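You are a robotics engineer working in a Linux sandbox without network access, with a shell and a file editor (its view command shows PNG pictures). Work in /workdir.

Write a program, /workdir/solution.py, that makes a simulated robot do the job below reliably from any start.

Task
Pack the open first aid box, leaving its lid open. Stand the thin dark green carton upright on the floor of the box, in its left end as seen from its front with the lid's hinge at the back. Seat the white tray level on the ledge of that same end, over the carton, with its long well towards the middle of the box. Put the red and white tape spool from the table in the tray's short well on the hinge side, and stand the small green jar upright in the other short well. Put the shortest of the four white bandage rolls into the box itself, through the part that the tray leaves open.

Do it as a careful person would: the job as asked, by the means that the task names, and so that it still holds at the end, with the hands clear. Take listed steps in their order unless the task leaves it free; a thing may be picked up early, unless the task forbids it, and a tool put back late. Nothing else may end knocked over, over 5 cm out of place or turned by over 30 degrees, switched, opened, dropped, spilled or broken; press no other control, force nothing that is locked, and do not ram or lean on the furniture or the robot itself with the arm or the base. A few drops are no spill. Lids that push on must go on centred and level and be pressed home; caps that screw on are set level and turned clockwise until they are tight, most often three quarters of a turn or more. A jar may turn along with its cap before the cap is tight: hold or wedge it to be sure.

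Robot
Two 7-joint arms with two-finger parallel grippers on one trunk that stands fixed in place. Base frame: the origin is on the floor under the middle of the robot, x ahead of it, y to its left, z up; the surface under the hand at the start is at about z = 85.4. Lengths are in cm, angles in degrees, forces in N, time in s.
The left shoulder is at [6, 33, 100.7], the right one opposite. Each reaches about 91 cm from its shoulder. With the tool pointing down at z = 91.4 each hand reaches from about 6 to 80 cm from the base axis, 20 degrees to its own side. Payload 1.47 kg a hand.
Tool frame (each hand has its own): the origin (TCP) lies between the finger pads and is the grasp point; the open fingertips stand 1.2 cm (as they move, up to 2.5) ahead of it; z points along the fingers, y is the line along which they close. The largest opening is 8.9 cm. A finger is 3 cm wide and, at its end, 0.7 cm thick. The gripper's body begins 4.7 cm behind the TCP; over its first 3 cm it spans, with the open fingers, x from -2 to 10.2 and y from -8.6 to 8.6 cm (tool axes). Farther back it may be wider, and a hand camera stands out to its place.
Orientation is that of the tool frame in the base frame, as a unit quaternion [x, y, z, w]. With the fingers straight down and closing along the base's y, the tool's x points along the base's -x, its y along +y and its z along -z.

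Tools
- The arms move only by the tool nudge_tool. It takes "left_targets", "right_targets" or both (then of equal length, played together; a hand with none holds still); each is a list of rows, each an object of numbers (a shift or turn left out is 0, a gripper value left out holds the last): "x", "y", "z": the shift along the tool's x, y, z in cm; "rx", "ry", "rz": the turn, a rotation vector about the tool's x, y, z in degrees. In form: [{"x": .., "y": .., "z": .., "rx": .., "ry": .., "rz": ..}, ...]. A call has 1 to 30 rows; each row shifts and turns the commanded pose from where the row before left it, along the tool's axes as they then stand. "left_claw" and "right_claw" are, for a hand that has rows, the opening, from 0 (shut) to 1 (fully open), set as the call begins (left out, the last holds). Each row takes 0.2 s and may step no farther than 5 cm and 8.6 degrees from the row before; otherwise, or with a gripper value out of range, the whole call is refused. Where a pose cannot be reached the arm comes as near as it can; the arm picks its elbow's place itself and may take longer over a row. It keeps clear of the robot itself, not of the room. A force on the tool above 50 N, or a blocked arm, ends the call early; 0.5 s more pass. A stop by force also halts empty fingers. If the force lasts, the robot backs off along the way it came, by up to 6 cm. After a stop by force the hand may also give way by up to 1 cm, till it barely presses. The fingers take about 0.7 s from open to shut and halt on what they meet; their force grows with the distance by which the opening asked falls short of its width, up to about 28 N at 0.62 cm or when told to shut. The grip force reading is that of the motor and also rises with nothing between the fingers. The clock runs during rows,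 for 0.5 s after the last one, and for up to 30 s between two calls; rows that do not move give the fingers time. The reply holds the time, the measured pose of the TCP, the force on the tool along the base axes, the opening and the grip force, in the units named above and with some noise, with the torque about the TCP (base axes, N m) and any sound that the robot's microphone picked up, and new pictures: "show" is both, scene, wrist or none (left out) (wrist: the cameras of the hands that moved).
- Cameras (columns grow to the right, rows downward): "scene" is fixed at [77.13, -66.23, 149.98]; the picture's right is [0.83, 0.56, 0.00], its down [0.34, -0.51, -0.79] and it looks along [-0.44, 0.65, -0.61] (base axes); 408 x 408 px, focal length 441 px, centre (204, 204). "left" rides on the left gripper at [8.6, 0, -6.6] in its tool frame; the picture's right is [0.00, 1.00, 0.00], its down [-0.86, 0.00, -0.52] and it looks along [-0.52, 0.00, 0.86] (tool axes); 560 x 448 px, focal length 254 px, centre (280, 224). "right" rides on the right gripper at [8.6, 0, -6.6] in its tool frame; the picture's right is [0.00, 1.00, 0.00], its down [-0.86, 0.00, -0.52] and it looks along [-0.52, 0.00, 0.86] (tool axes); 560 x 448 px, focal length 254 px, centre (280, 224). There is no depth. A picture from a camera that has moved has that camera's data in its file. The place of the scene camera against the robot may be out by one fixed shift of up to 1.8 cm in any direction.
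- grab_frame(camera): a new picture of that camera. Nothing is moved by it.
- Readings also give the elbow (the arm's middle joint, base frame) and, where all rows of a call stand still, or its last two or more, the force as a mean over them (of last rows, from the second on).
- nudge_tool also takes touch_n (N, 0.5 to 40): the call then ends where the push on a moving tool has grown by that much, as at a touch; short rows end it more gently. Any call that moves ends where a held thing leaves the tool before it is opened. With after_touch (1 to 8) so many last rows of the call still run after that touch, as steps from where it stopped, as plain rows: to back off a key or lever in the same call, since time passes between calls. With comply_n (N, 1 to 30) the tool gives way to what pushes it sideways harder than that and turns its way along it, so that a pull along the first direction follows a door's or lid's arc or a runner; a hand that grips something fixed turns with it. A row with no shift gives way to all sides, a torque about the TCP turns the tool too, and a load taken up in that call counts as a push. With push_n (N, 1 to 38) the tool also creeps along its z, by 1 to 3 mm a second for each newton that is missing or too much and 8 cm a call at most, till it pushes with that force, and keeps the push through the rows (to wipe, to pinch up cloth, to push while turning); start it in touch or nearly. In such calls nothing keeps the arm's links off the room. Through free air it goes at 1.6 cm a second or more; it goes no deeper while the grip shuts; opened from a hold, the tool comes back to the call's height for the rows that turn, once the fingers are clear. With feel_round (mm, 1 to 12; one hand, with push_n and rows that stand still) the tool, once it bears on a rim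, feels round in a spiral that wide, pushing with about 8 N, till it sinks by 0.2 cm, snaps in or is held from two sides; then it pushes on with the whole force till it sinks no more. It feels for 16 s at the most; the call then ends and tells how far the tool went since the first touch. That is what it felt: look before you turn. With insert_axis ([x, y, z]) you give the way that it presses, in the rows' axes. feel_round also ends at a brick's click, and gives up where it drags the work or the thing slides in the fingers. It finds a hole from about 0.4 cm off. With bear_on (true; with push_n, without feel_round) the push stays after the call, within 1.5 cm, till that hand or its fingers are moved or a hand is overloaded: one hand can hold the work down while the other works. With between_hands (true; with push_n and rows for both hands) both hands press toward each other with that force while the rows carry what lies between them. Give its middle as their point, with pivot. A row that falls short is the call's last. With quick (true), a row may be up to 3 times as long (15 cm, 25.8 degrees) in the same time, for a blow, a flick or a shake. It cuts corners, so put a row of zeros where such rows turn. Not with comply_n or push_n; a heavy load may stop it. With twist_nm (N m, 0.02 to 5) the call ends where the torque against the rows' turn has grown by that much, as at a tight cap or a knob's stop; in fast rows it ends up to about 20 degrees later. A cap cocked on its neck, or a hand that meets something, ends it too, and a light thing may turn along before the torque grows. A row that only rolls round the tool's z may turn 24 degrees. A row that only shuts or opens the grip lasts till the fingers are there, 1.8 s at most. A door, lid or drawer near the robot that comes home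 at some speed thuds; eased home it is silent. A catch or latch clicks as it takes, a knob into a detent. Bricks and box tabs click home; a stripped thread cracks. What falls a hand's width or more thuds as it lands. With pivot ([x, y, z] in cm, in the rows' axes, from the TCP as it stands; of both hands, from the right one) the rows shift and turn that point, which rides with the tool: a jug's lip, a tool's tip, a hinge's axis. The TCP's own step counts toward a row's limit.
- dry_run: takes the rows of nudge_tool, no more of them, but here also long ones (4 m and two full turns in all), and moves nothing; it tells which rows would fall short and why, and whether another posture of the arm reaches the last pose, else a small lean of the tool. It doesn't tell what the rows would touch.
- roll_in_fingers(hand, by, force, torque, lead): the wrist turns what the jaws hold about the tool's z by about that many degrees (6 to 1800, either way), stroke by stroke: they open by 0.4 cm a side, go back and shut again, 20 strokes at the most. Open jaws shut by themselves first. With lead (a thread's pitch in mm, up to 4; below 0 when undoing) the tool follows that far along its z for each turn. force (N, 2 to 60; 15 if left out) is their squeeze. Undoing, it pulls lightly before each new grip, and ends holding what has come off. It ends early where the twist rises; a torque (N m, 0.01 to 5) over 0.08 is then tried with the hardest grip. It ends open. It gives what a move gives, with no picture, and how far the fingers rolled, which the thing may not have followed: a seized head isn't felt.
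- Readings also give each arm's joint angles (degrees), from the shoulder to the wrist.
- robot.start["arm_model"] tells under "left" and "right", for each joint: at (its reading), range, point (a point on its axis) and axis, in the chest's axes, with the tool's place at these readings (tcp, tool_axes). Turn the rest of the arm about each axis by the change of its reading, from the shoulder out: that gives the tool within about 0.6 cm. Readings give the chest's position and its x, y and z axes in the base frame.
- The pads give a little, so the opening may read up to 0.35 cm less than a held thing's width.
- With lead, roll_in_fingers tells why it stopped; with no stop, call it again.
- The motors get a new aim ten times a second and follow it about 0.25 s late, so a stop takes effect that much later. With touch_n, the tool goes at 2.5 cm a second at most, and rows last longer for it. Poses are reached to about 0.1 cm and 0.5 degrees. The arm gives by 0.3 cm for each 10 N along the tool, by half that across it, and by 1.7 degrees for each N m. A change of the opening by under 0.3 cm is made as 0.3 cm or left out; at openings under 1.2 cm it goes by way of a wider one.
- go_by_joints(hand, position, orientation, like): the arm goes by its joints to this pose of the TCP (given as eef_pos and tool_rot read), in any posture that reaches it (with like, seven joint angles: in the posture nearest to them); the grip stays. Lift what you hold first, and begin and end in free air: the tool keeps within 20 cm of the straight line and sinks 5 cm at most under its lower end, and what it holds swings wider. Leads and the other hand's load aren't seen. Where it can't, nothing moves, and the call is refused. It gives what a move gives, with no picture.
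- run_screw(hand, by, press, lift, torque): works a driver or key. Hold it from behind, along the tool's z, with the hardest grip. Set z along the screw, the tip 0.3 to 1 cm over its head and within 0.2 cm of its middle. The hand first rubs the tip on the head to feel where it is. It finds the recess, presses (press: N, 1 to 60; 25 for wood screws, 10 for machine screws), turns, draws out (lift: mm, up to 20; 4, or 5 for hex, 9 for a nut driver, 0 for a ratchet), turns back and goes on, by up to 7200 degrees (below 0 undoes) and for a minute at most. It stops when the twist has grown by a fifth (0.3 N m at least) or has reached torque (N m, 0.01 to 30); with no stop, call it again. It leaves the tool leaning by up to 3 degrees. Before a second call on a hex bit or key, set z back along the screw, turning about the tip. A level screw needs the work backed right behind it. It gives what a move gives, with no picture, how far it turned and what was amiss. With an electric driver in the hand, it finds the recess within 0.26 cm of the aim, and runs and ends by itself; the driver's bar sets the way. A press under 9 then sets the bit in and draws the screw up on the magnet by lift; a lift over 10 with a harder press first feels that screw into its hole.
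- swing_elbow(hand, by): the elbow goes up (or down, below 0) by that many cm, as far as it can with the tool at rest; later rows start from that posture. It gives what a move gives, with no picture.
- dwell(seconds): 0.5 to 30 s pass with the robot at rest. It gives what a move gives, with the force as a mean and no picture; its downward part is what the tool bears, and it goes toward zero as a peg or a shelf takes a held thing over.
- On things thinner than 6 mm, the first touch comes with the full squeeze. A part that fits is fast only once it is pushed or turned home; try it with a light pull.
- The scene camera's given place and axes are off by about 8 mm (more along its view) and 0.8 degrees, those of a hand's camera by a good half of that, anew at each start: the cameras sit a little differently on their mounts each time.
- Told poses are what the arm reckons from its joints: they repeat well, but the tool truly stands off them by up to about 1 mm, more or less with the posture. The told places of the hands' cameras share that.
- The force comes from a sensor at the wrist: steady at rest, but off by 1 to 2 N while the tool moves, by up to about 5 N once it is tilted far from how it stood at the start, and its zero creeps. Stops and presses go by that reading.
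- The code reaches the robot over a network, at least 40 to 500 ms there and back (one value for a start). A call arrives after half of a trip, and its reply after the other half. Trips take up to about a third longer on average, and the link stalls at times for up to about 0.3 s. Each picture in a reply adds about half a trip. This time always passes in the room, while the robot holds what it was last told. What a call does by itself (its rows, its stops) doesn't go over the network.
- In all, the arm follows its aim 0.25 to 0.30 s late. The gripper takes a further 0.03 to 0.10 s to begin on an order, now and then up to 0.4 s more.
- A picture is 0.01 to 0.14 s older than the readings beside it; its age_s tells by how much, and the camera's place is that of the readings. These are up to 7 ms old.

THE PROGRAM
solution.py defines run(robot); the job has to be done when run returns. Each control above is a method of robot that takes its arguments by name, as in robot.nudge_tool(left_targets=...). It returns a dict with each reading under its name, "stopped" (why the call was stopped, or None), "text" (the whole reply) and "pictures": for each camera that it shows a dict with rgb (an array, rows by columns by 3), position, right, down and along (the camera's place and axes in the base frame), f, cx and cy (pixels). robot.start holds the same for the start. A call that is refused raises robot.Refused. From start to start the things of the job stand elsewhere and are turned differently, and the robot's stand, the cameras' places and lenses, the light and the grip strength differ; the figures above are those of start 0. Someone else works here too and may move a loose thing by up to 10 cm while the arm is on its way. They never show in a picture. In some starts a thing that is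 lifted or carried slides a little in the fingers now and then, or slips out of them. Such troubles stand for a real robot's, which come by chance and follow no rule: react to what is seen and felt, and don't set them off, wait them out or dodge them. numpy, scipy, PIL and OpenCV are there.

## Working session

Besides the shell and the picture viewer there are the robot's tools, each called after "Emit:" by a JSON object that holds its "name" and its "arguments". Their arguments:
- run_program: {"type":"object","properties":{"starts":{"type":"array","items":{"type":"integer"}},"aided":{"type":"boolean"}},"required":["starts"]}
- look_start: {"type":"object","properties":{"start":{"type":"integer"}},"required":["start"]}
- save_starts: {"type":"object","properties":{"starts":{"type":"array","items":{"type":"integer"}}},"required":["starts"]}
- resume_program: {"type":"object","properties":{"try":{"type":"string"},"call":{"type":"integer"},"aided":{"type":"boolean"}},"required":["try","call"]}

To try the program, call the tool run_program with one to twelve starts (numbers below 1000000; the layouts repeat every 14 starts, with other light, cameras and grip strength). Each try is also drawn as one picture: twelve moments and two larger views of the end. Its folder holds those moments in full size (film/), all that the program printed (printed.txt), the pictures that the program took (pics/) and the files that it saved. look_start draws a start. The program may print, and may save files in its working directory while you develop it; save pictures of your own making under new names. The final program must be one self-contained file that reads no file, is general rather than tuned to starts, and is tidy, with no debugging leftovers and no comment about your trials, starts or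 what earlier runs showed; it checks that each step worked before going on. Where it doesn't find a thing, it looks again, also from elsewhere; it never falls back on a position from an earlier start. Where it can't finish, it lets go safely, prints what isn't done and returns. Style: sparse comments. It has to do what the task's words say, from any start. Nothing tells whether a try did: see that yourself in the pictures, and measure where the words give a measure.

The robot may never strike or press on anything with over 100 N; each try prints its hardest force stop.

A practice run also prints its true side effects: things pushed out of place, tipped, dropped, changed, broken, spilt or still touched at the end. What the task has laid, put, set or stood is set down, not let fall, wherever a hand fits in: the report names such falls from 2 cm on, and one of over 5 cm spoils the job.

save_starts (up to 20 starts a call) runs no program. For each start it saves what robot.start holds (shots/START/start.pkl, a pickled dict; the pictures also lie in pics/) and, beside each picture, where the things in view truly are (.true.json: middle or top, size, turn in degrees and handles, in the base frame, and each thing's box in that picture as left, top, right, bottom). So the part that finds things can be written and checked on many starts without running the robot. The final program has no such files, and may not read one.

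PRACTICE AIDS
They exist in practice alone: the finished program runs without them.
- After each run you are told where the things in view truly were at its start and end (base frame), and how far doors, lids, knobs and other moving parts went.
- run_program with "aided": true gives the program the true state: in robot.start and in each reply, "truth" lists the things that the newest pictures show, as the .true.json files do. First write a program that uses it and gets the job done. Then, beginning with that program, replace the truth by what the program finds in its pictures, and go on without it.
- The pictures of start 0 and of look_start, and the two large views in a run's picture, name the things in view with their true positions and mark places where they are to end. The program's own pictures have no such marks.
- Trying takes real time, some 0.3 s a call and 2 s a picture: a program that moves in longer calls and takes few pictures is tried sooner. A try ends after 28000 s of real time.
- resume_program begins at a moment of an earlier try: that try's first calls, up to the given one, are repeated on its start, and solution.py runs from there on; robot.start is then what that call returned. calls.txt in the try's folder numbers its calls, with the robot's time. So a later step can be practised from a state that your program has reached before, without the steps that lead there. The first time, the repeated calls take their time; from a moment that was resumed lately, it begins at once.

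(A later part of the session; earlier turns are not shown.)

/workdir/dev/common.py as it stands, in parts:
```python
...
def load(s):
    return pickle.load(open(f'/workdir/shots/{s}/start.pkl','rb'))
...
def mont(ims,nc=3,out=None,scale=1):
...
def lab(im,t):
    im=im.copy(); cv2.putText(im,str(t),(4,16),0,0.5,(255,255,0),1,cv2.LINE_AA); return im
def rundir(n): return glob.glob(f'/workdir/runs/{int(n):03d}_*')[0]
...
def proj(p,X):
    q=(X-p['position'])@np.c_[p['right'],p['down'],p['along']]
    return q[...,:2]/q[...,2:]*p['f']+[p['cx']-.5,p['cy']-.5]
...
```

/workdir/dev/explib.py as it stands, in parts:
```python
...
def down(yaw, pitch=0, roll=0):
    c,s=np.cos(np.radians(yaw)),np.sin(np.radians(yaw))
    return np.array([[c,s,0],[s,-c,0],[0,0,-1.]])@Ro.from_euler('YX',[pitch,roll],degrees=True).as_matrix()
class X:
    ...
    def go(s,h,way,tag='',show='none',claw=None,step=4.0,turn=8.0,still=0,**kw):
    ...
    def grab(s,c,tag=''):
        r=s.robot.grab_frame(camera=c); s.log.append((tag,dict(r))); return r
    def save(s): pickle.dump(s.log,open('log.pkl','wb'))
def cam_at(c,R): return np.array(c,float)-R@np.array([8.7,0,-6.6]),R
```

View /workdir/runs/004_start3/film.png

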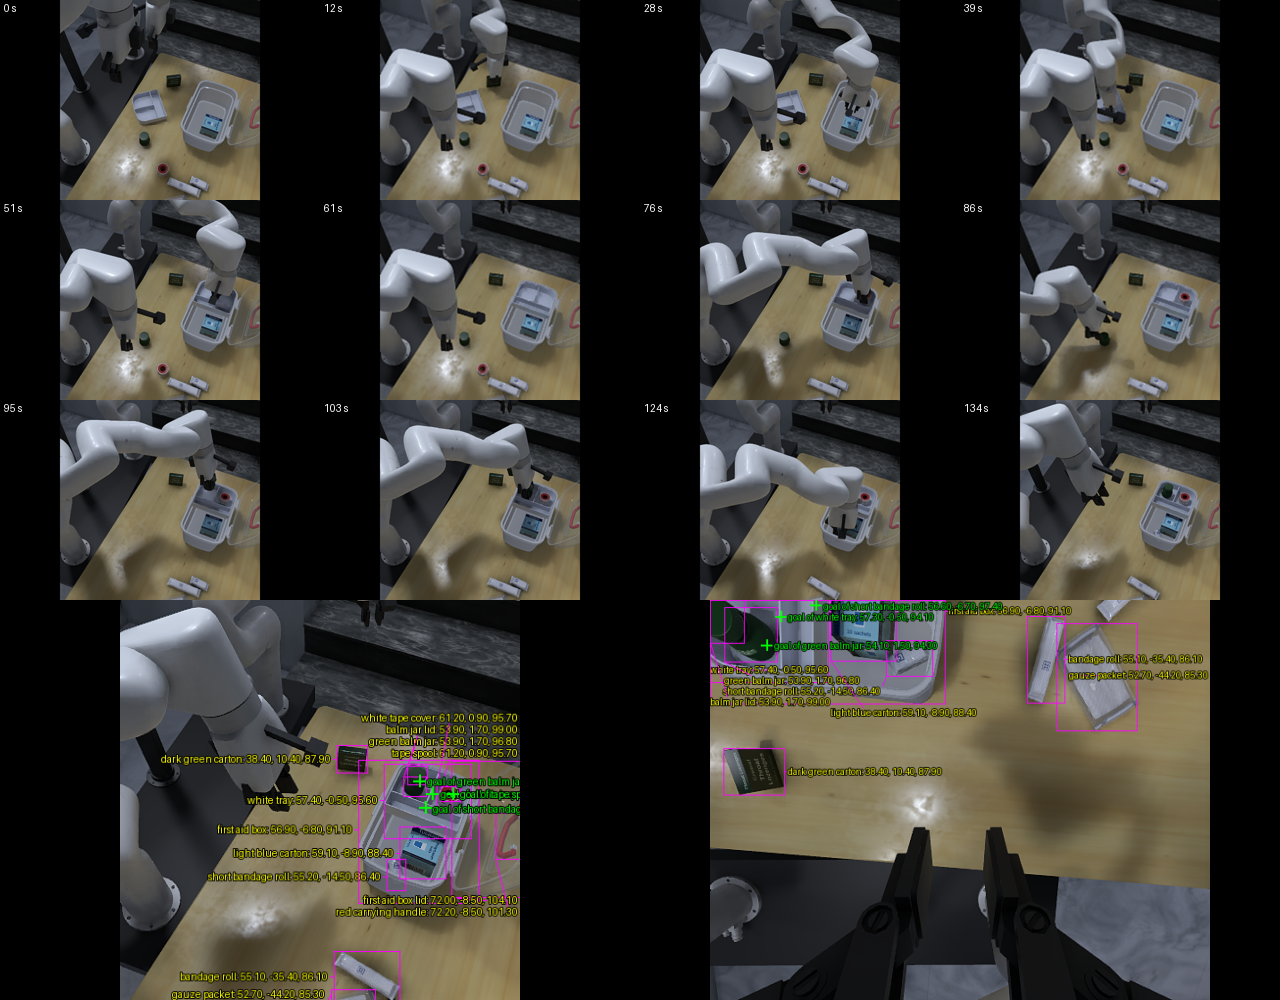

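```bash
cd /workdir; cat dev/explib.py - > solution.py <<'E'
def run(robot):
    x=X(robot)
    try: body(x,robot)
    finally: x.save()
Z=np.array([0,0,1.])
def body(x,robot):
    L='left';Rt='right'
    T={}
    def upd(n=None):
        for t in x.r.get('truth',[]): T[t['name']]=t
        if n: print('   ',{k:v for k,v in T[n].items() if k not in('box','size','name')})
    upd()
    z0=T['first aid box']['foot_top_z'][0]
    def joints(h,p,R,like):
        x.r=robot.go_by_joints(hand=h,position=list(map(float,p)),orientation=Ro.from_matrix(R).as_quat().tolist(),like=like)
    joints(Rt,(32,-18,108),down(0),[0,0,0,90,0,90,-20])
    x.go(L,[((37,5,112),down(-30))])
    x.go(L,[cam_at((37,5,118),down(90,-45))],'side','wrist',still=2)
    x.go(Rt,[((35,-18,108),down(90))],claw=1.9/8.9,still=2); x.grab(L,'front')
    x.go(Rt,[],claw=2.7/8.9,still=2); x.grab(L,'front2')
    x.go(Rt,[((32,-32,110),down(0))])
    x.go(L,[((37,5,112),down(-30))])
    n='dark green carton'
    for w in (1.9,1.6,0):
        c=T[n]; p=np.r_[c['centre'][:2],z0+6.1]; R=down((c['yaw']-90)%180-180)
        if c['tilt']>10: break
        x.go(L,[(p+10*Z,R)],'pre',claw=.6)
        x.go(L,[(p,R)],'down',step=1.5)
        x.go(L,[],'close','wrist',claw=w/8.9,still=4); upd(n)
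        x.go(L,[(p+15*Z,R)],'lift','wrist',step=2.5); upd(n)
        if x.r['stopped']: continue
        x.go(L,[(p+.1*Z,R)],'lower','wrist',step=1.5); upd(n)
        x.go(L,[],'open',claw=.6,still=4)
        x.go(L,[(p+10*Z,R)],'up','wrist'); upd(n)
E
```

```text
(no output)
```

Emit:
{"name": "run_program", "arguments": {"starts": [3], "aided": true}}

```text
start 3: the program ran to its end; ended at 65 s after 27 calls; force stops 0; side effects: none; picture: runs/005_start3/film.png
truly, at the start (base frame, cm): dark green carton middle [37.5, 9.2, 87.9], turned -62.0 degrees; left end of the first aid box top [57.5, -0.6, 85.1], turned -95.0 degrees; white tray middle [31.1, -7.6, 86.4], turned 36.0 degrees; first aid box ledge top [57.5, -0.5, 94.1], turned -95.0 degrees; tape spool middle [46.2, -31.8, 86.2], turned -75.0 degrees; tray's back well top [27.7, -5.7, 85.1], turned 36.0 degrees; green balm jar middle [35.3, -22.8, 87.3], turned -95.0 degrees; tray's front well top [31.8, -11.4, 85.1], turned 36.0 degrees; short bandage roll middle [60.1, -32.3, 86.1]; first aid box middle [57.2, -6.8, 91.1], turned -95.0 degrees; balm jar lid middle [35.3, -22.8, 89.5], turned -95.0 degrees; light blue carton middle [59.1, -9.2, 88.4], turned -94.0 degrees; red latch middle [73.0, -8.2, 113.0], turned to -20.0 degrees (shut 0.0, open 80.0); first aid box lid middle [72.4, -8.2, 104.1], turned to 115.0 degrees (shut 0.0, open 115.0)
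truly, at the end (base frame, cm): dark green carton middle [39.3, 9.9, 87.9], turned -71.0 degrees; left end of the first aid box top [57.5, -0.6, 85.1], turned -95.0 degrees; white tray middle [31.1, -7.6, 86.4], turned 36.0 degrees; first aid box ledge top [57.5, -0.5, 94.1], turned -95.0 degrees; tape spool middle [46.2, -31.8, 86.2], turned -75.0 degrees; tray's back well top [27.7, -5.7, 85.1], turned 36.0 degrees; green balm jar middle [35.3, -22.8, 87.3], turned -95.0 degrees; tray's front well top [31.8, -11.4, 85.1], turned 36.0 degrees; short bandage roll middle [60.1, -32.3, 86.1]; first aid box middle [57.2, -6.8, 91.1], turned -95.0 degrees; balm jar lid middle [35.3, -22.8, 89.5], turned -95.0 degrees; white tape cover middle [46.2, -31.8, 86.2], turned -75.0 degrees; light blue carton middle [59.1, -9.2, 88.4], turned -94.0 degrees; bandage roll middle [55.3, -35.2, 86.1]; gauze packet middle [52.7, -44.2, 85.3]; red carrying handle middle [72.5, -8.2, 101.3], turned to 0.0 degrees (shut 0.0, open 90.0)
truly, parts that move: red latch turns from 0 (shut) to 80 (open) degrees: -20 at the start, -20 to -20 on the way, -20 at the end; first aid box lid turns from 0 (shut) to 115 (open) degrees: 115 at the start, 115 to 115 on the way, 115 at the end; red carrying handle turns from 0 (shut) to 90 (open) degrees: 0 at the start, 0 to 0 on the way, 0 at the end

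    {'centre': [39.4, 10.0, 87.9], 'yaw': -71.0, 'tilt': 0, 'foot_top_z': [84.8, 91.0]}
pre left t 37.8 err [0.01 0.02 0.04] [-0.04  0.23  0.23] stop None w 5.36 0.0 [0.3, -0.2, -0.5] [33.5, -13.6, 0.8, 124.1, 0.4, 69.6, -126.7]
down left t 40.0 err [ 0.05 -0.01 -0.04] [ 0.15 -0.21 -0.24] stop None w 5.36 0.0 [0.0, 0.1, 0.1] [33.4, -7.9, 1.2, 135.8, -0.1, 52.0, -126.6]
close left t 42.0 [39.44  9.99 90.88] w 2.16 16.4 [0.1, -0.1, 0.0] None
    {'centre': [39.4, 10.0, 88.0], 'yaw': -71.0, 'tilt': 0, 'foot_top_z': [84.8, 91.1]}
lift left t 44.3 err [0.04 0.08 0.01] [-0.04  0.23 -0.24] stop None w 2.16 16.6 [0.5, 0.0, -0.9] [33.1, -14.3, 1.1, 116.7, 0.4, 77.7, -127.2]
    {'centre': [39.4, 10.0, 103.0], 'yaw': -71.0, 'tilt': 1, 'foot_top_z': [99.9, 106.1]}
lower left t 47.2 err [ 0.02 -0.11  0.06] [-0.13  0.09  0.23] stop None w 2.16 15.5 [0.3, 0.0, -0.4] [33.0, -7.9, 1.6, 135.4, 0.4, 52.5, -126.5]
    {'centre': [39.4, 9.9, 88.1], 'yaw': -71.0, 'tilt': 0, 'foot_top_z': [85.0, 91.3]}
open left t 49.3 [39.41  9.94 91.04] w 5.36 0.3 [0.3, 0.0, 0.0] None
up left t 50.9 err [-0.07 -0.03  0.08] [ 0.17 -0.32 -0.24] stop None w 5.36 0.0 [0.2, -0.1, -0.1] [32.9, -13.9, 1.7, 124.4, 0.2, 69.3, -126.7]
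    {'centre': [39.3, 9.9, 87.9], 'yaw': -71.0, 'tilt': 0, 'foot_top_z': [84.8, 91.0]}
pre left t 52.0 err [ 0.01 -0.02 -0.04] [-0.04  0.23  0.23] stop None w 5.36 0.0 [0.0, 0.1, -0.1] [32.9, -13.5, 1.6, 124.2, 0.6, 69.5, -126.5]
down left t 54.2 err [ 0.05 -0.06  0.01] [-0.19 -0.26  0.23] stop None w 5.36 0.1 [0.4, 0.4, 0.2] [32.8, -8.1, 1.9, 135.9, 0.4, 51.8, -126.4]
close left t 56.2 [39.33  9.86 90.9 ] w 2.16 27.9 [0.4, -0.2, -0.1] None
    {'centre': [39.3, 9.9, 88.0], 'yaw': -71.0, 'tilt': 1, 'foot_top_z': [84.8, 91.1]}
lift left t 58.5 err [0.02 0.03 0.  ] [-0.04  0.23  0.34] stop None w 2.16 27.8 [0.3, 0.2, -0.6] [32.5, -14.3, 1.9, 116.7, 0.6, 77.7, -126.5]
    {'centre': [39.3, 9.9, 103.0], 'yaw': -71.0, 'tilt': 1, 'foot_top_z': [99.8, 106.1]}
lower left t 61.4 err [ 0.01  0.   -0.05] [ 0.15 -0.21 -0.11] stop None w 2.16 28.1 [0.1, 0.0, -0.5] [32.5, -8.1, 2.3, 135.8, 0.1, 52.1, -126.4]
    {'centre': [39.3, 9.9, 88.0], 'yaw': -71.0, 'tilt': 1, 'foot_top_z': [84.9, 91.1]}
open left t 63.6 [39.29  9.89 90.96] w 5.36 0.0 [-0.1, 0.0, 0.1] None
up left t 65.0 err [0.04 0.03 0.03] [-0.13  0.09  0.34] stop None w 5.36 0.0 [0.3, 0.0, -0.4] [32.2, -13.7, 2.1, 124.3, 0.7, 69.4, -126.6]
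    {'centre': [39.3, 9.9, 87.9], 'yaw': -71.0, 'tilt': 0, 'foot_top_z': [84.8, 91.0]}
```

```bash
cd /workdir/dev; head -14 ../runs/005_start3/printed.txt | cut -c1-250 | tail -7; python3 -c "
from common import *
from scipy.spatial.transform import Rotation as Ro
L=pickle.load(open(rundir(5)+'/log.pkl','rb'))
ims=[]
k=30
for t,r in L:
    if 'right_eef_pos' in r: p=np.array(r['right_eef_pos']); R=Ro.from_quat(r['right_tool_rot']).as_matrix()
    if t in ('side','front'):
        a,z=np.meshgrid(np.arange(26*k)/k-13,np.arange(24*k)/k-20)
        X=p+a[...,None]*R[:,0 if t[0]=='s' else 1]+z[...,None]*R[:,2]
        P=r['pictures']['left']
        im=cv2.remap(P['rgb'],proj(P,X).astype('f4'),None,cv2.INTER_CUBIC)
        im=(255*(im/255)**.5).astype('u1')
        im[::k,::k]=(255,0,0); im[::5*k,::3]=(0,255,0); im[::3,3*k::5*k]=(0,255,0)
        ims.append(lab(im,t))
mont(ims,2,'v/a.png')
"
```

```text
down left t 32.1 err [ 0.02  0.04 -0.08] [ 0.25 -0.06  0.13] stop None w 5.28 0.1 [0.3, 0.0, 0.1] [33.5, -10.0, 3.6, 137.9, 0.4, 52.1, -115.2]
close left t 34.1 [37.52  9.25 90.84] w 2.16 6.3 [0.3, 0.1, 0.5] None
    {'centre': [37.5, 9.3, 88.0], 'yaw': -62.0, 'tilt': 0, 'foot_top_z': [84.8, 91.1]}
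lift left t 36.5 err [-0.07  0.05  0.05] [-0.22 -0.06  0.13] stop stopped in row 7 (left hand): the held thing left the tool; the commanded pose is now the measured one w 1.88 0.1 [0.5, 0.3, -0.2] [33.4, -16.7, 3.1, 118.9, 1.1, 77.6, -115.8]
    {'centre': [39.4, 10.0, 87.9], 'yaw': -71.0, 'tilt': 0, 'foot_top_z': [84.8, 91.0]}
pre left t 37.8 err [0.01 0.02 0.04] [-0.04  0.23  0.23] stop None w 5.36 0.0 [0.3, -0.2, -0.5] [33.5, -13.6, 0.8, 124.1, 0.4, 69.6, -126.7]
down left t 40.0 err [ 0.05 -0.01 -0.04] [ 0.15 -0.21 -0.24] stop None w 5.36 0.0 [0.0, 0.1, 0.1] [33.4, -7.9, 1.2, 135.8, -0.1, 52.0, -126.6]
```

View /workdir/dev/v/a.png

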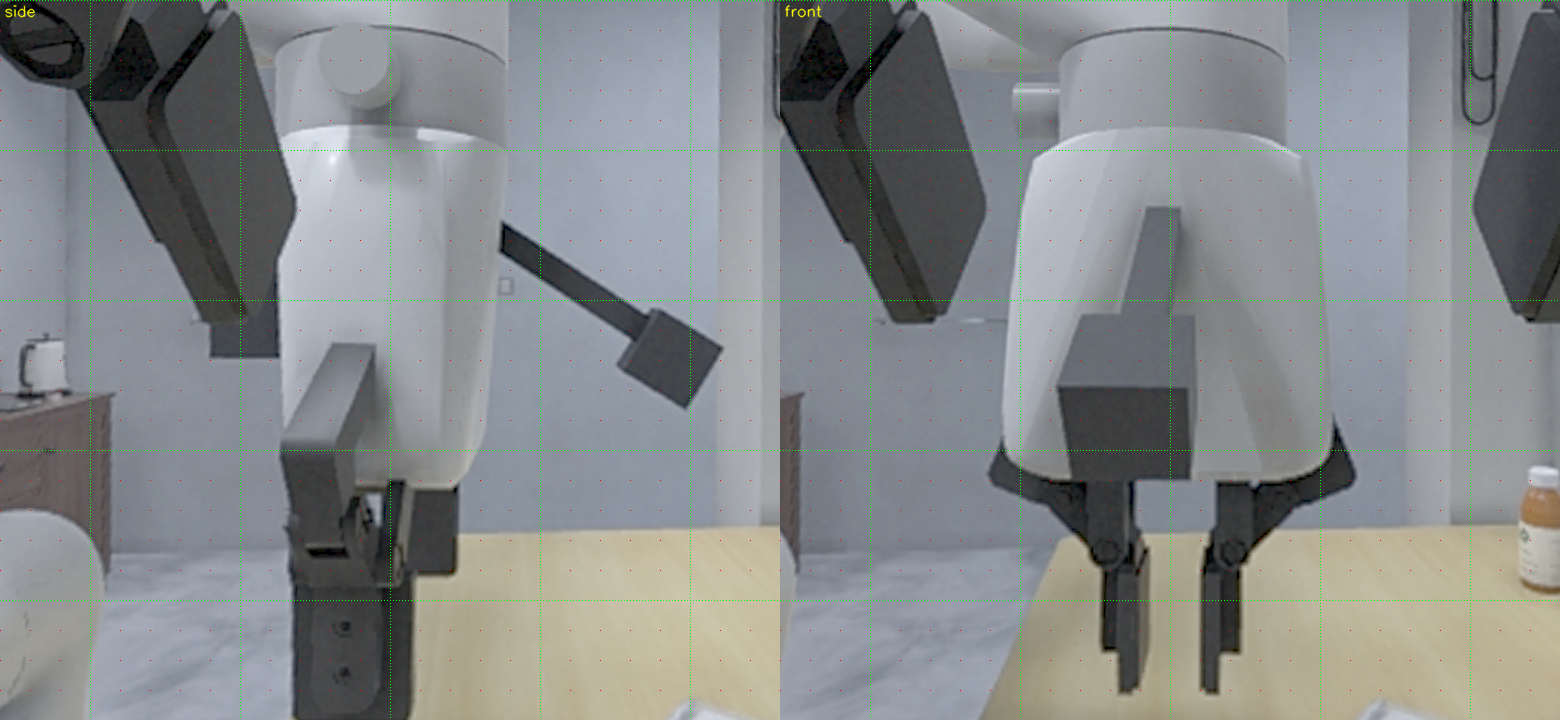

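```bash
cd /workdir/dev; python3 -c "
from common import *
L=pickle.load(open(rundir(4)+'/log.pkl','rb'))
ims=[]
for t,r in L:
    if t in ('dark green carton pre','dark green carton close','white tray pre','white tray carry','white tray up','tape spool pre','tape spool carry','green balm jar carry','short bandage roll carry'):
        ims.append(lab([p for c,p in r['pictures'].items() if c!='scene'][0]['rgb'],t))
mont(ims,3,'v/a.png')
"
```

```text
(no output)
```

View /workdir/dev/v/a.png

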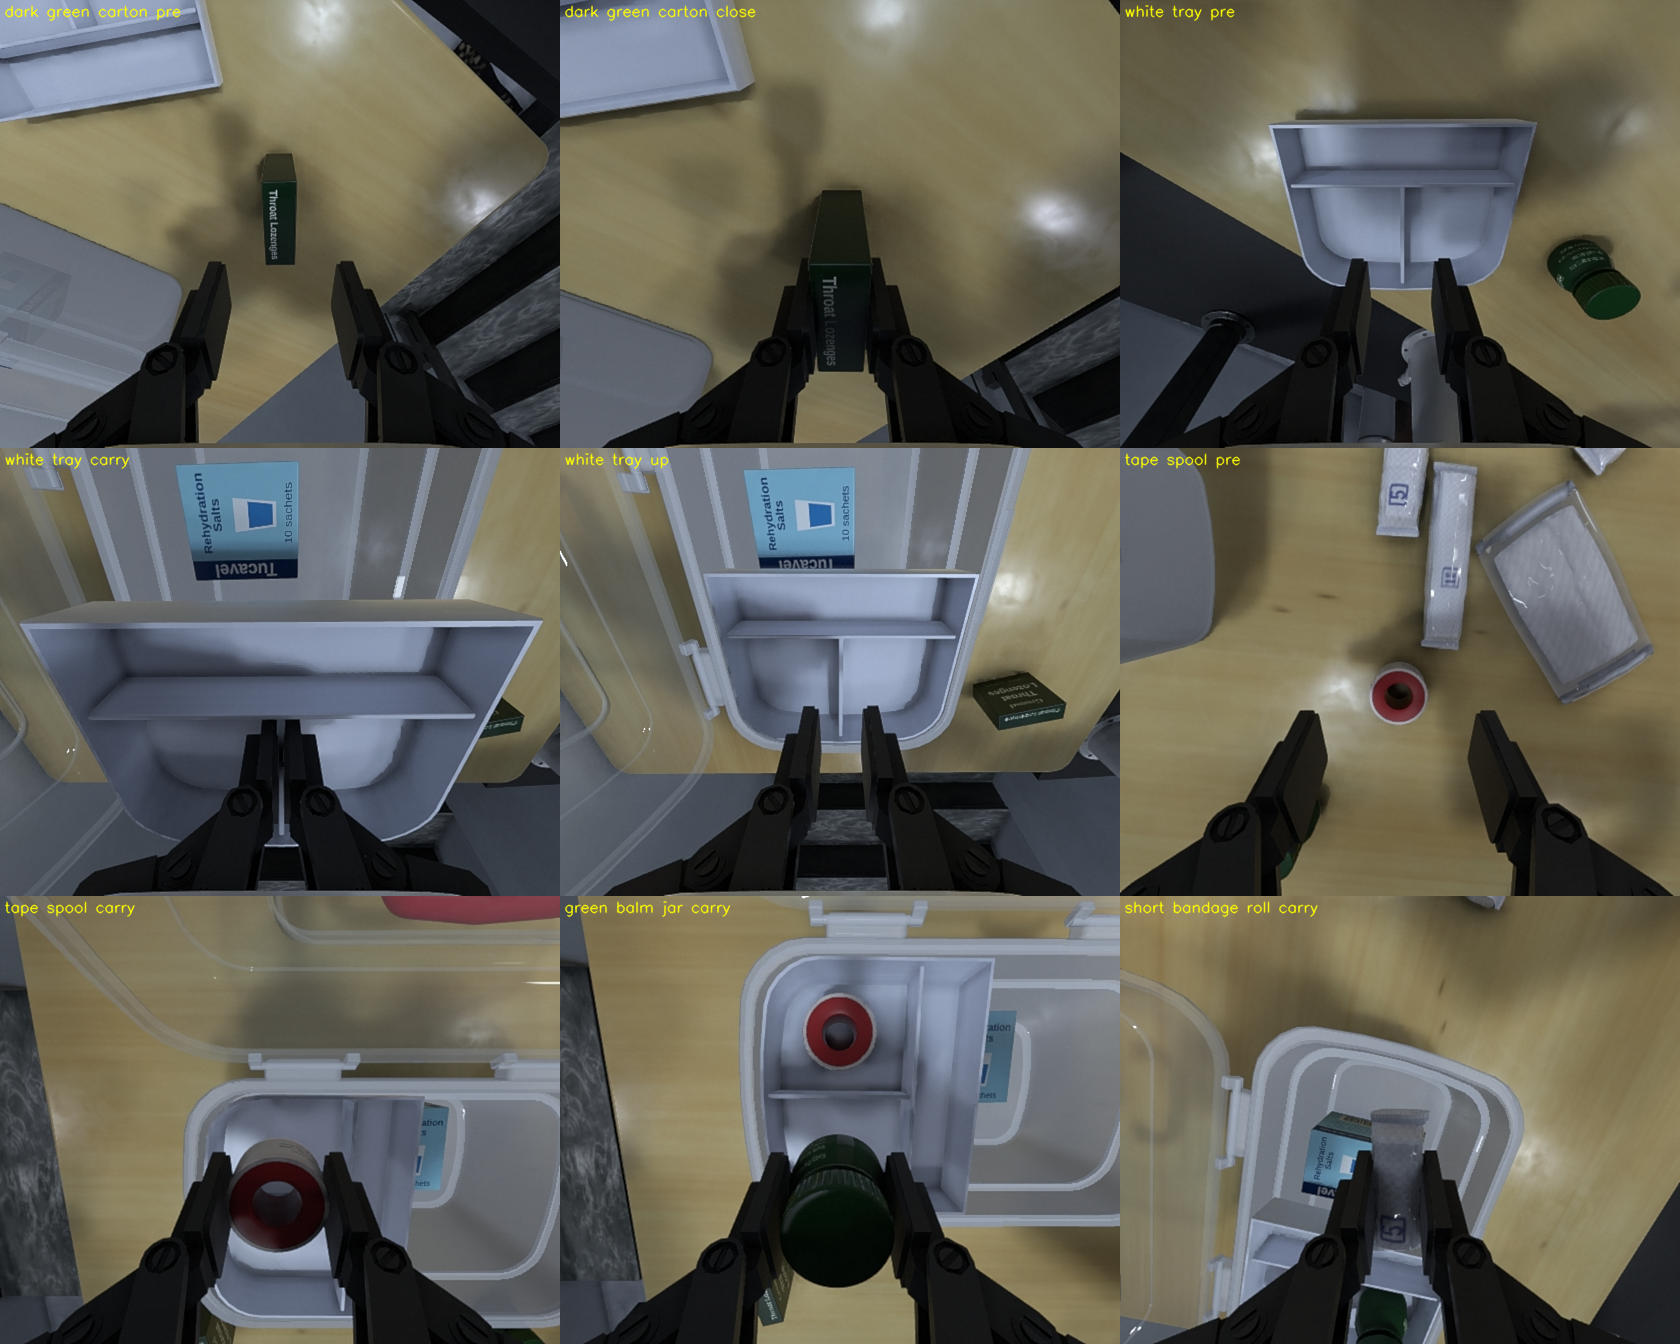

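```bash
cd /workdir/dev; cat > p1_geom.py <<'E'
"""Packs the open first aid box: carton, tray, tape spool, jar and the shortest bandage roll.

Lengths are in cm and angles in degrees; poses are 4 x 4 matrices in the base frame.
"""
from itertools import product

import cv2
import numpy as np
from scipy.optimize import least_squares, minimize
from scipy.spatial.transform import Rotation

inv, norm = np.linalg.inv, np.linalg.norm


class Trouble(Exception):
    """A step did not go as planned."""


# ---------------------------------------------------------------- poses

def shift(x=0.0, y=0.0, z=0.0):
    pose = np.eye(4)
    pose[:3, 3] = x, y, z
    return pose


def turn(x=0.0, y=0.0, z=0.0):
    pose = np.eye(4)
    pose[:3, :3] = cv2.Rodrigues(np.radians(np.array([x, y, z], float)))[0]
    return pose


def flat(x, y, z, yaw):
    return shift(x, y, z) @ turn(z=yaw)


def apply(pose, points):
    return np.asarray(points, float) @ pose[:3, :3].T + pose[:3, 3]


def rotvec(pose):
    return Rotation.from_matrix(pose[:3, :3]).as_rotvec(degrees=True)


def heading(vector):
    return np.degrees(np.arctan2(vector[1], vector[0]))


def tilt(pose):
    return np.degrees(np.arccos(np.clip(pose[2, 2], -1, 1)))


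def wrap(angle):
    return (angle + 180) % 360 - 180


def unit(vectors):
    return vectors / np.maximum(norm(vectors, axis=-1, keepdims=True), 1e-9)


def apart(a, b):
    return norm(a[:3, 3] - b[:3, 3])


def pointing(point, yaw, pitch):
    """Tool pose with the fingers down; a positive pitch raises the camera's side."""
    return flat(*point, yaw) @ turn(x=180) @ turn(y=pitch)


# ---------------------------------------------------------------- shapes
# The box's frame lies under its middle, x to its right end and y to the hinge.
# Every other thing has its frame in its middle; the tray's x points to its long well.

FLOOR, LEDGE, RIM = 0.3, 9.25, 12.6
LID = shift(0, 9.0, 12.4) @ turn(x=65)
HALF = {'carton': (3.3, 1.1, 3.1), 'tray': (6.33, 7.4, 1.57), 'spool': (2.1, 2.1, 1.35),
        'jar': (2.15, 2.15, 2.7), 'roll': (2.9, 1.25, 1.22), 'blue carton': (3.1, 3.5, 3.3)}
ROUND = ('spool', 'jar')
TRAY_SEAT = shift(-6.3, 0, LEDGE + 1.57)
TRAY_FLOOR = -1.27
WELLS = {'spool': (-1.6, 3.55), 'jar': (-1.6, -3.45)}
TRAY_PARTS = [((0, 0, -1.42), (6.0, 7.1, 0.15)), ((0, 7.2, 0), (6.2, 0.2, 1.57)),
              ((0, -7.2, 0), (6.2, 0.2, 1.57)), ((6.15, 0, 0), (0.2, 7.3, 1.57)),
              ((-6.0, 0, 0), (0.25, 7.3, 1.57)), ((2.7, 0, -0.15), (0.12, 7.2, 1.42)),
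              ((-1.7, 0, -0.15), (4.4, 0.12, 1.42))]


def corners(half, centre=(0, 0, 0)):
    return np.array(list(product((-1, 1), repeat=3))) * half + centre


def circle(radius, z, count=36):
    angle = np.arange(count) * 2 * np.pi / count
    return np.c_[radius * np.cos(angle), radius * np.sin(angle), np.full(count, z)]


def outside(*excess):
    """Signed distance from a block, given how far the points lie beyond it along each axis."""
    excess = np.array(excess)
    return norm(np.maximum(excess, 0), axis=0) + np.minimum(excess.max(0), 0)


def block_distance(points, half, centre=(0, 0, 0)):
    return outside(*(abs(points - centre) - half).T)


def beyond_ledge(points):
    """How far points in the box's frame lie outside the ledge's inner edge, seen from above."""
    y = abs(points[..., 1])
    x = abs(points[..., 0]) + 0.89 * np.minimum(y / 6.79, 1) ** 2
    return outside(x - 10.02, y - 4.65) - 2.14


def box_distance(points):
    out, z = beyond_ledge(points), points[:, 2]
    lid = apply(inv(LID), points)
    return np.min([outside(np.maximum(0.045 * (z - LEDGE) - out, out - 0.6), z - LEDGE),
                   outside(abs(out - 1.05) - 0.45, abs(z - 10.8) - 1.8),
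                   block_distance(lid, (14, 9.1, 3.6), (0, 9.1, -3.1)),
                   block_distance(lid, (3.8, 1.2, 1.5), (0, 17.2, 1.3))], axis=0)


def thing_distance(name, points):
    if name == 'box':
        return box_distance(points)
    if name == 'tray':
        return np.min([block_distance(points, half, centre) for centre, half in TRAY_PARTS], axis=0)
    if name in ROUND:
        return outside(norm(points[:, :2], axis=1) - HALF[name][0], abs(points[:, 2]) - HALF[name][2])
    return block_distance(points, HALF[name])


def fingertip(opening):
    """How far the fingertips stand ahead of the TCP."""
    return np.sqrt(5.5 ** 2 - (opening / 2 - 0.9) ** 2) - 3.0


def finger_parts(opening):
    """Pad, backing and linkage of both fingers, as point sets in the tool's frame."""
    tip, y = fingertip(opening), opening / 2
    angle = np.arcsin((y - 0.9) / 5.5) + 0.53
    knuckle = np.array([3.5 + 5.35 * np.sin(angle), -9.1 + 5.35 * np.cos(angle)])
    joint = np.array([y + 2.9, tip - 5.5])
    link = [joint, (joint + knuckle) / 2, knuckle, (knuckle + (4.8, -9)) / 2, (1.4, -7.6)]
    parts = [list(product((-1.5, 0, 1.5), (y, y + 0.7), tip - np.array([0, 1.4, 2.8, 4.2]))),
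             list(product((-0.95, 0.95), (y + 0.7, y + 1.4), tip - np.array([1.1, 2.6, 4.1]))),
             [(x, *p) for x in (-0.8, 0.8) for p in link] + list(product((-1.5, 1.5), (y + 0.4, y + 1.8), [tip - 4.3]))]
    return [np.array(part) * (1, side, 1) for part in parts for side in (1, -1)]


def hand_body():
    section = circle(1, 0, 24)[:, :2]
    section = np.sign(section) * abs(section) ** 0.75
    levels = -np.array([4.7, 5.5, 6.5, 7.5, 8.5, 9.5, 10.5, 11.5, 13, 15, 18, 21, 25])
    rings = [np.c_[section * (np.interp(-z, (4.7, 6, 13, 18, 21), (2.3, 3.1, 3.8, 3.8, 4.6)),
                              np.interp(-z, (4.7, 5.5), (4.5, 5.1))), np.full(24, z)] for z in levels]
    camera = apply(shift(9.3, 0, -7.9) @ turn(y=-31), corners((1.4, 1.4, 1.4)))
    bracket = [np.linspace((3.6, y, -11.6), (8, y, -8.6), 7) for y in (-0.5, 0.5)]
    return np.vstack(rings + [camera] + bracket)


HAND_BODY = hand_body()


def hand_points(opening):
    return np.vstack(finger_parts(opening) + [HAND_BODY])
E
cat > t_roll.py <<'E'
from p1_geom import *
from scipy.optimize import differential_evolution
np.set_printoptions(precision=2,suppress=True)
W={'box':np.eye(4),'tray':TRAY_SEAT,'blue carton':flat(2.25,2.45,3.6,1),'jar':TRAY_SEAT@shift(-1.6,-3.5,1.43)}
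Wi={k:inv(v) for k,v in W.items()}
roll=apply(turn(y=90),np.vstack([circle(1.2,z,8) for z in (-2.7,-1,1,2.7)]))
def cl(P): return min(thing_distance(n,apply(T,P)).min() for n,T in Wi.items())
for w in (2.7,):
  H=hand_points(w)
  for lean in (0,8):
   for up in (0,1):
    for pitch in (0,10,20,30):
        def f(x):
            Q=flat(x[0],x[1],1.52+up,x[2])@turn(x=x[4]*lean); T=Q@pointing((x[3],0,-1.22+.3+1.5*np.sin(np.radians(pitch))),0,pitch)@shift(z=-2.5)
            P=np.vstack([apply(T,H),apply(Q,roll)])
            return -cl(np.vstack([P+[0,0,d] for d in (0,1.5,3,5,8)]))
        r=differential_evolution(f,[(2,11),(-5,5),(-180,180),(-1.2,1.2),(-1,1)],seed=0,maxiter=40,popsize=12,polish=False)
        print(w,lean,up,pitch,round(-r.fun,2),r.x)
E
export OMP_NUM_THREADS=1; time python3 t_roll.py
```

```text
2.7 0 0 0 0.19 [ 8.58  0.21 16.48 -0.72 -0.18]
2.7 0 0 10 0.23 [ 8.61  0.27 17.7   0.39 -0.49]
2.7 0 0 20 0.19 [  8.52  -2.26 -39.61   0.12  -0.64]
2.7 0 0 30 -0.27 [10.1   0.09  9.03  0.9   0.76]
2.7 0 1 0 0.25 [  8.61  -0.39 160.     0.95  -0.8 ]
2.7 0 1 10 0.43 [  7.76  -2.89 -45.3   -1.16   0.04]
2.7 0 1 20 0.56 [  8.24  -2.76 -43.45  -0.19  -0.17]
2.7 0 1 30 0.17 [8.92 0.06 1.07 0.94 0.68]
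2.7 8 0 0 0.22 [  8.6    0.29 -17.73  -0.7    0.59]
2.7 8 0 10 0.28 [  8.52  -1.27 -19.15   0.18  -0.98]
2.7 8 0 20 0.19 [  8.2   -3.13 -44.14  -0.17  -0.  ]
2.7 8 0 30 -0.18 [  8.59  -3.63 -36.24   0.94   0.62]
2.7 8 1 0 0.41 [8.49 1.11 0.54 0.06 0.98]
2.7 8 1 10 0.34 [  8.13  -2.55 -42.56  -1.1    0.13]
2.7 8 1 20 0.69 [  7.98  -3.28 -33.77  -0.53  -0.97]
2.7 8 1 30 0.47 [  8.09  -2.75 -38.2    1.11  -0.99]
real	0m33.467s
user	0m33.271s
sys	0m0.038s
```

```bash
cd /workdir/dev; python3 - <<'E'
s=open('t_roll.py').read()
s=s[:s.index('for w in')]+'''
H=hand_points(2.9)
for pitch,inc in ((30,15),(35,20),(40,20),(40,30),(45,25),(45,35)):
  for dx in (0,-1,-1.6):
        def f(x):
            a=np.radians(inc)
            Q=flat(x[0],x[1],.3+1.2*np.cos(a)+2.7*np.sin(a),x[2])@turn(y=inc); T=Q@pointing((dx,0,-1.22+.3+1.5*np.sin(np.radians(pitch))),0,pitch)@shift(z=-2.5)
            P=np.vstack([apply(T,H),apply(Q,roll*.9)])
            return -cl(np.vstack([P+[0,0,d] for d in (0,1.5,3,5,8)]))
        r=differential_evolution(f,[(5,11),(-5,5),(-80,80)],seed=0,maxiter=25,popsize=12,polish=False)
        print(pitch,inc,dx,round(-r.fun,2),r.x)
'''
open('t_roll2.py','w').write(s)
E
export OMP_NUM_THREADS=1; time python3 t_roll2.py
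```

```text
30 15 0 0.42 [  8.78  -1.15 -29.68]
30 15 -1 0.61 [  8.04  -3.23 -46.87]
30 15 -1.6 0.6 [  8.41  -3.43 -43.84]
35 20 0 0.45 [  8.73  -1.36 -31.4 ]
35 20 -1 0.75 [  8.11  -3.29 -46.28]
35 20 -1.6 0.7 [  8.35  -3.37 -42.11]
40 20 0 0.58 [  8.37  -2.32 -40.34]
40 20 -1 0.61 [  8.49  -3.4  -47.12]
40 20 -1.6 0.42 [  8.63  -3.59 -46.64]
40 30 0 0.66 [  8.58  -1.29 -31.7 ]
40 30 -1 0.76 [  8.03  -2.92 -45.56]
40 30 -1.6 0.86 [  8.11  -3.28 -46.5 ]
45 25 0 0.68 [  8.42  -2.39 -40.52]
45 25 -1 0.69 [  8.43  -3.4  -46.64]
45 25 -1.6 0.52 [  8.55  -3.49 -44.54]
45 35 0 0.69 [  8.6   -1.07 -29.32]
45 35 -1 0.62 [ 8.62 -0.19 -3.22]
45 35 -1.6 0.86 [  8.06  -3.21 -46.81]
real	0m14.872s
user	0m14.710s
sys	0m0.062s
```

```bash
cd /workdir/dev; cat > p3_arm.py <<'E'


# ---------------------------------------------------------------- arms

class Slipped(Trouble):
    """The held thing has left the fingers."""


class Arm:
    """Moves one hand; `readings` is shared and holds the robot's newest reply."""

    def __init__(self, robot, name, readings):
        self.robot, self.name, self.readings = robot, name, readings
        self.side = 1 if name == 'left' else -1
        self.shoulder = np.add(readings['chest position'], robot.start['arm_model'][name]['point'][0])
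        self.at_rest = False

    @property
    def pose(self):
        pose = shift(*self.readings[f'{self.name}_eef_pos'])
        pose[:3, :3] = Rotation.from_quat(self.readings[f'{self.name}_tool_rot']).as_matrix()
        return pose

    @property
    def opening(self):
        return self.readings[f'{self.name}_gripper_width']

    @property
    def squeeze(self):
        return self.readings[f'{self.name}_finger_force']

    def split(self, pose):
        """Place, lean and the wrist's twist against the line from the shoulder."""
        axis = pose[:3, 2]
        lean = unit(np.array([axis[1], -axis[0]])) * (180 - tilt(pose))
        yaw = heading((turn(*-lean) @ pose)[:3, 0])
        return np.r_[pose[:3, 3], lean, wrap(yaw - heading(pose[:3, 3] - self.shoulder))]

    def join(self, parts):
        yaw = parts[5] + heading(parts[:3] - self.shoulder)
        return shift(*parts[:3]) @ turn(*parts[3:5]) @ pointing((0, 0, 0), yaw, 0)

    def strain(self, pose):
        """Zero for an easy pose, growing towards the arm's limits, infinite beyond them."""
        axis = pose[:3, 2]
        flange = pose[:3, 3] - 24.7 * axis - self.shoulder
        stretch = norm(flange - 7.6 * unit(flange - axis * (flange @ axis)))
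        twist = abs(self.split(pose)[5])
        if not 19 < stretch < 63.3 or twist > 150:
            return np.inf
        return max(stretch - 59, 25 - stretch, 0) ** 2 / 12 + max(twist - 90, 0) ** 2 / 1800

    def between(self, start, end, step, swing=7.0):
        a, b = self.split(start), self.split(end)
        angle = norm(b[3:5] - a[3:5]) + abs(b[5] - a[5] + heading(b[:3] - self.shoulder) - heading(a[:3] - self.shoulder))
        count = int(np.ceil(max(norm(b[:3] - a[:3]) / step, angle / swing, 1)))
        return [self.join(parts) for parts in np.linspace(a, b, count + 1)[1:]]

    def nudge(self, rows, opening=None, **options):
        if opening is not None:
            options[f'{self.name}_claw'] = float(np.clip(opening / 8.9, 0, 1))
        reply = self.robot.nudge_tool(**{f'{self.name}_targets': rows}, **options)
        self.readings.update(reply)
        if reply['stopped'] and 'left the tool' in reply['stopped']:
            raise Slipped('it slipped out of the fingers')
        return reply['stopped']

    def move(self, *stations, step=4.0, opening=None, touch=None):
        """Goes through the stations in straight lines; tells whether something stopped the hand."""
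        self.at_rest = False
        path = [self.pose]
        for station in stations:
            path += self.between(path[-1], station, step)
        steps = [inv(a) @ b for a, b in zip(path, path[1:])] + [np.eye(4)]
        rows = [dict(zip(('x', 'y', 'z', 'rx', 'ry', 'rz'), map(float, np.r_[s[:3, 3], rotvec(s)]))) for s in steps]
        options = {'touch_n': touch} if touch else {}
        return any(self.nudge(rows[i:i + 30], opening, **options) for i in range(0, len(rows), 30))

    def grip(self, opening):
        self.nudge([{'z': 0.0}] * 3, opening)

    def is_at(self, pose, within=0.6):
        return apart(self.pose, pose) < within and norm(rotvec(inv(pose) @ self.pose)) < 5 * within

    def is_askew(self):
        return abs(self.readings[f'{self.name}_joint angles'][2]) > 40

    def straighten(self, pose):
        """Goes to a pose in free air with the elbow up; tells whether the robot took the order."""
        azimuth, twist = heading(pose[:3, 3] - self.shoulder), self.split(pose)[5]
        try:
            self.readings.update(self.robot.go_by_joints(
                hand=self.name, position=pose[:3, 3].tolist(),
                orientation=Rotation.from_matrix(pose[:3, :3]).as_quat().tolist(),
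                like=[float(-self.side * azimuth), 0, 0, 90, 0, 80, float(self.side * twist)]))
        except self.robot.Refused:
            return False
        return True
E
cat > aided1.py <<'E'

import pickle
NAMES={'dark green carton':'carton','white tray':'tray','tape spool':'spool','green balm jar':'jar','short bandage roll':'roll','light blue carton':'blue carton'}
GRIP={'carton':(2.2,5.5,1.55),'tray':(0.28,3.0,0),'spool':(4.1,6.5,3.4),'jar':(4.25,7,3.4),'roll':(2.2,3.0,1.3)}
def load_points(name):
    h=HALF[name]
    if name in ROUND: return np.vstack([circle(h[0],z,12) for z in(-h[2],h[2])])
    if name=='roll': return apply(turn(y=90),np.vstack([circle(1.1,z,8) for z in(-2.5,0,2.5)]))
    return np.array(list(product((-1,0,1),(-1,0,1),(-1,1))))*h
class Job:
    def __init__(s,robot):
        s.robot=robot; s.rd=dict(robot.start); s.arms=[Arm(robot,n,s.rd) for n in('left','right')]
        s.P={}; s.log=[('start',dict(robot.start))]; s.truth(robot.start)
        s.P['blue carton']=s.P['box']@flat(2.25,2.45,3.6,1)
    def truth(s,r):
        for t in r['truth']:
            if t['name']=='first aid box':
                s.z=t['foot_top_z'][0]; s.P['box']=flat(*t['centre'][:2],s.z,t['yaw'])@shift(y=-.3)
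            n=NAMES.get(t['name'])
            if n=='roll':
                c=np.array(t['corners'])[:,:2]; d=np.linalg.svd(c-c.mean(0))[2][0]; s.P[n]=flat(*t['centre'],heading(d))
            elif n: s.P[n]=flat(*t['centre'],t['yaw'])@turn(x=t['tilt'] if t['tilt']>20 else 0)@shift(z=.2*(n=='jar'))
    def look(s,arm,tag,name=None):
        r=s.robot.grab_frame(camera=arm.name); s.log.append((tag,{**s.rd,**r})); s.truth(r)
        if name:
            t=[t for t in r['truth'] if NAMES.get(t['name'])==name]
            print(s.rd['time'],tag,[(a['centre'],a.get('yaw'),a.get('tilt')) for a in t],'inhand',(inv(arm.pose)@s.P[name])[:3,3].round(1),arm.opening,arm.squeeze,s.rd[arm.name+'_joint angles'])
    def clear(s,pts,skip=()):
        return min(thing_distance(n,apply(inv(T),pts)).min() for n,T in s.P.items() if n not in skip)
    def travel(s,arm,goal,held=None,opening=None):
        pts=hand_points(max(arm.opening,opening or 0)); start=arm.pose
        if held: pts=np.vstack([pts,apply(s.inhand,load_points(held))])
        best=None
        for up in (0,4,8,12,16,20,25):
            for front in (0,8):
                h=max(start[2,3],goal[2,3])+up
                st=[shift(z=h-T[2,3])@T for T in(start,goal)]
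                if front: st.insert(1,shift(x=-front)@arm.join((arm.split(st[0])+arm.split(st[1]))/2))
                path=[T for a,b in zip(st,st[1:]) for T in arm.between(a,b,2,10)]
                if max(map(arm.strain,path))==np.inf and best: continue
                c=s.clear(np.vstack([apply(T,pts) for T in path]),(held,))
                sc=min(c,2)-.01*(up+front)
                if not best or sc>best[0]: best=sc,st
            if best[0]>1.6: break
        if best[0]<1: print('tight path',best[0])
        if arm.move(*best[1],goal,step=3 if held else 4,opening=opening): raise Trouble('blocked')
        if not arm.is_at(goal): print('short',s.rd['text']); raise Trouble('short')
    def view(s,arm,point,height,twist,backs=(0,4,8,12,16,20,25)):
        for back in backs:
            out=unit((point-arm.shoulder)*(1,1,0)); cam=point+(0,0,height)-back*out
            T=shift(*cam)@turn(*np.cross(out,(0,0,1))*np.degrees(np.arctan2(back,height)))@pointing((0,0,0),heading(out)+twist,15)@shift(-8.7,0,6.6)
            if arm.strain(T)<1 and s.clear(apply(T,hand_points(8.9)))>3: return T
        raise Trouble('no view')
    def park(s,arm):
        if not arm.at_rest:
            T=pointing((33,arm.side*40,s.z+28),-arm.side*20,0)
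            s.travel(arm,T,opening=8.9)
            if arm.is_askew(): arm.straighten(T)
            arm.at_rest=True
    def grasps(s,name):
        tip=fingertip(GRIP[name][0]); h=HALF[name][2]
        def g(x,z,yaw,p): return pointing((x,0,z-h+1.5*abs(np.sin(np.radians(p)))),yaw,p)@shift(z=-tip)
        if name=='carton': return [g(0,3.4,y,p) for y in(0,180) for p in(0,10,20)]
        if name=='tray': return [g(0,.7,y,p) for y in(0,180) for p in(0,10,-10,20)]
        if name=='roll': return [turn(z=y)@g(-1,.3,0,35) for y in(0,180)]
        return [g(0,.35 if name=='spool' else .8,y,p) for y in range(0,360,15) for p in(10,20,30)]
    def goals(s,name,inhand):
        B=s.P['box']; G=inv(inhand); yaw=heading(np.cross(G[:3,1],(0,0,-1)))
        if name=='carton': return [B@flat(-6.3,v,FLOOR+3.1,y-yaw) for y in(0,20,-20,40) for v in(0,)]
        if name=='tray': return [B@TRAY_SEAT@shift(.15)]
        if name=='roll': return [B@flat(u,v,.3+1.13+.92,y)@turn(y=20)@turn(z=-yaw) for u in(7.7,8.1,8.5) for v in(-2.8,-3.3) for y in(-40,-46,-52)]
        return [s.P['tray']@flat(*WELLS[name],TRAY_FLOOR+HALF[name][2],90-yaw)]
    def cost(s,arm,T,w,name,want=1.5):
        c=arm.strain(T)+arm.strain(shift(z=8)@T)
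        if c==np.inf: return c
        p=apply(T,hand_points(w)); d=s.clear(np.vstack([p+(0,0,z) for z in(0,2,4,7)]),(name,))
        return c+2*max(want-d,0)**2
    def place_plan(s,arm,name,inhand):
        return min(((s.cost(arm,Q@inv(inhand),GRIP[name][0]+.7,name),Q@inv(inhand)) for Q in s.goals(name,inhand)),key=lambda a:a[0])
    def pack(s,name):
        arm=s.arms[0 if name in('carton','tray') else 1]
        for a in s.arms:
            if a is not arm: s.park(a)
        s.travel(arm,s.view(arm,s.P[name][:3,3],28 if name=='roll' else 23,0),opening=8.9); s.look(arm,name+' above',name)
        if tilt(s.P[name])>20: print('TOPPLED',name); return
        c,G=min(((s.cost(arm,s.P[name]@G,GRIP[name][1],name)+s.place_plan(arm,name,inv(G))[0]+(180-tilt(G))/100+abs(arm.split(s.P[name]@G)[5])/500,G) for G in s.grasps(name)),key=lambda a:a[0])
        print('plan',name,c,arm.split(s.P[name]@G).round())
        before=s.P[name]
        s.travel(arm,shift(z=7)@s.P[name]@G,opening=GRIP[name][1]); s.look(arm,name+' pre',name)
        if apart(before,s.P[name])>1: raise Trouble('MOVED')
        T=s.P[name]@G
        if arm.move(T,step=1,touch=6): print('touch on way down',arm.pose[2,3]-T[2,3])
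        s.look(arm,name+' down',name)
        if apart(before,s.P[name])>1: arm.move(shift(z=7)@T); raise Trouble('MOVED')
        arm.grip(GRIP[name][2]); s.inhand=inv(G)
        c,T=s.place_plan(arm,name,s.inhand)
        low=apply(T@s.inhand,load_points(name))[:,2].min()
        H=shift(z=s.z+RIM+3-low)@T
        s.travel(arm,H,name); s.look(arm,name+' hover',name)
        T=s.place_plan(arm,name,s.inhand)[1]
        if not arm.move(shift(z=.8)@T,step=1,touch=4):
            s.look(arm,name+' low',name)
            arm.move(shift(z=-.5)@T,step=.15,touch=2.5)
        print('depth',arm.pose[2,3]-T[2,3])
        arm.grip(GRIP[name][0]+.7+(name=='tray'))
        arm.move(shift(z=2)@H,step=2); s.look(arm,name+' after',name)
    def run(s):
        L,R=s.arms
        for arm in (L,R):
            T=pointing((33,arm.side*40,s.z+30),-arm.side*20,0)
            if not arm.straighten(T): print('refused'); arm.move(T)
        for arm in (R,L):
            for tw,backs in ((-70,(0,4,8,12,16,20,25)),(0,(8,12,16)),(70,(0,4,8,12,16,20,25))):
                s.travel(arm,s.view(arm,apply(s.P['box'],(0,0,10)),25,-arm.side*tw,backs)); s.look(arm,'cal')
            if arm is R: s.park(arm)
        for name in GRIP:
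            for i in range(3):
                try: s.pack(name); break
                except Trouble as e: print('TROUBLE',name,e,s.rd['time'],s.rd['left_eef_pos'],s.rd['right_eef_pos'],s.rd['stopped'])
        s.travel(R,s.view(R,apply(s.P['box'],(0,0,10)),25,0),opening=8.9); s.look(R,'end')
def run(robot):
    j=Job(robot)
    try: j.run()
    finally: pickle.dump(j.log,open('log.pkl','wb')); print(' '*2000)
E
cat p1_geom.py p3_arm.py aided1.py > ../solution.py; python3 ../solution.py; df -h /workdir
```

```text
Filesystem      Size  Used Avail Use% Mounted on
/dev/vda        252G  1.6G   80G   2% /
```

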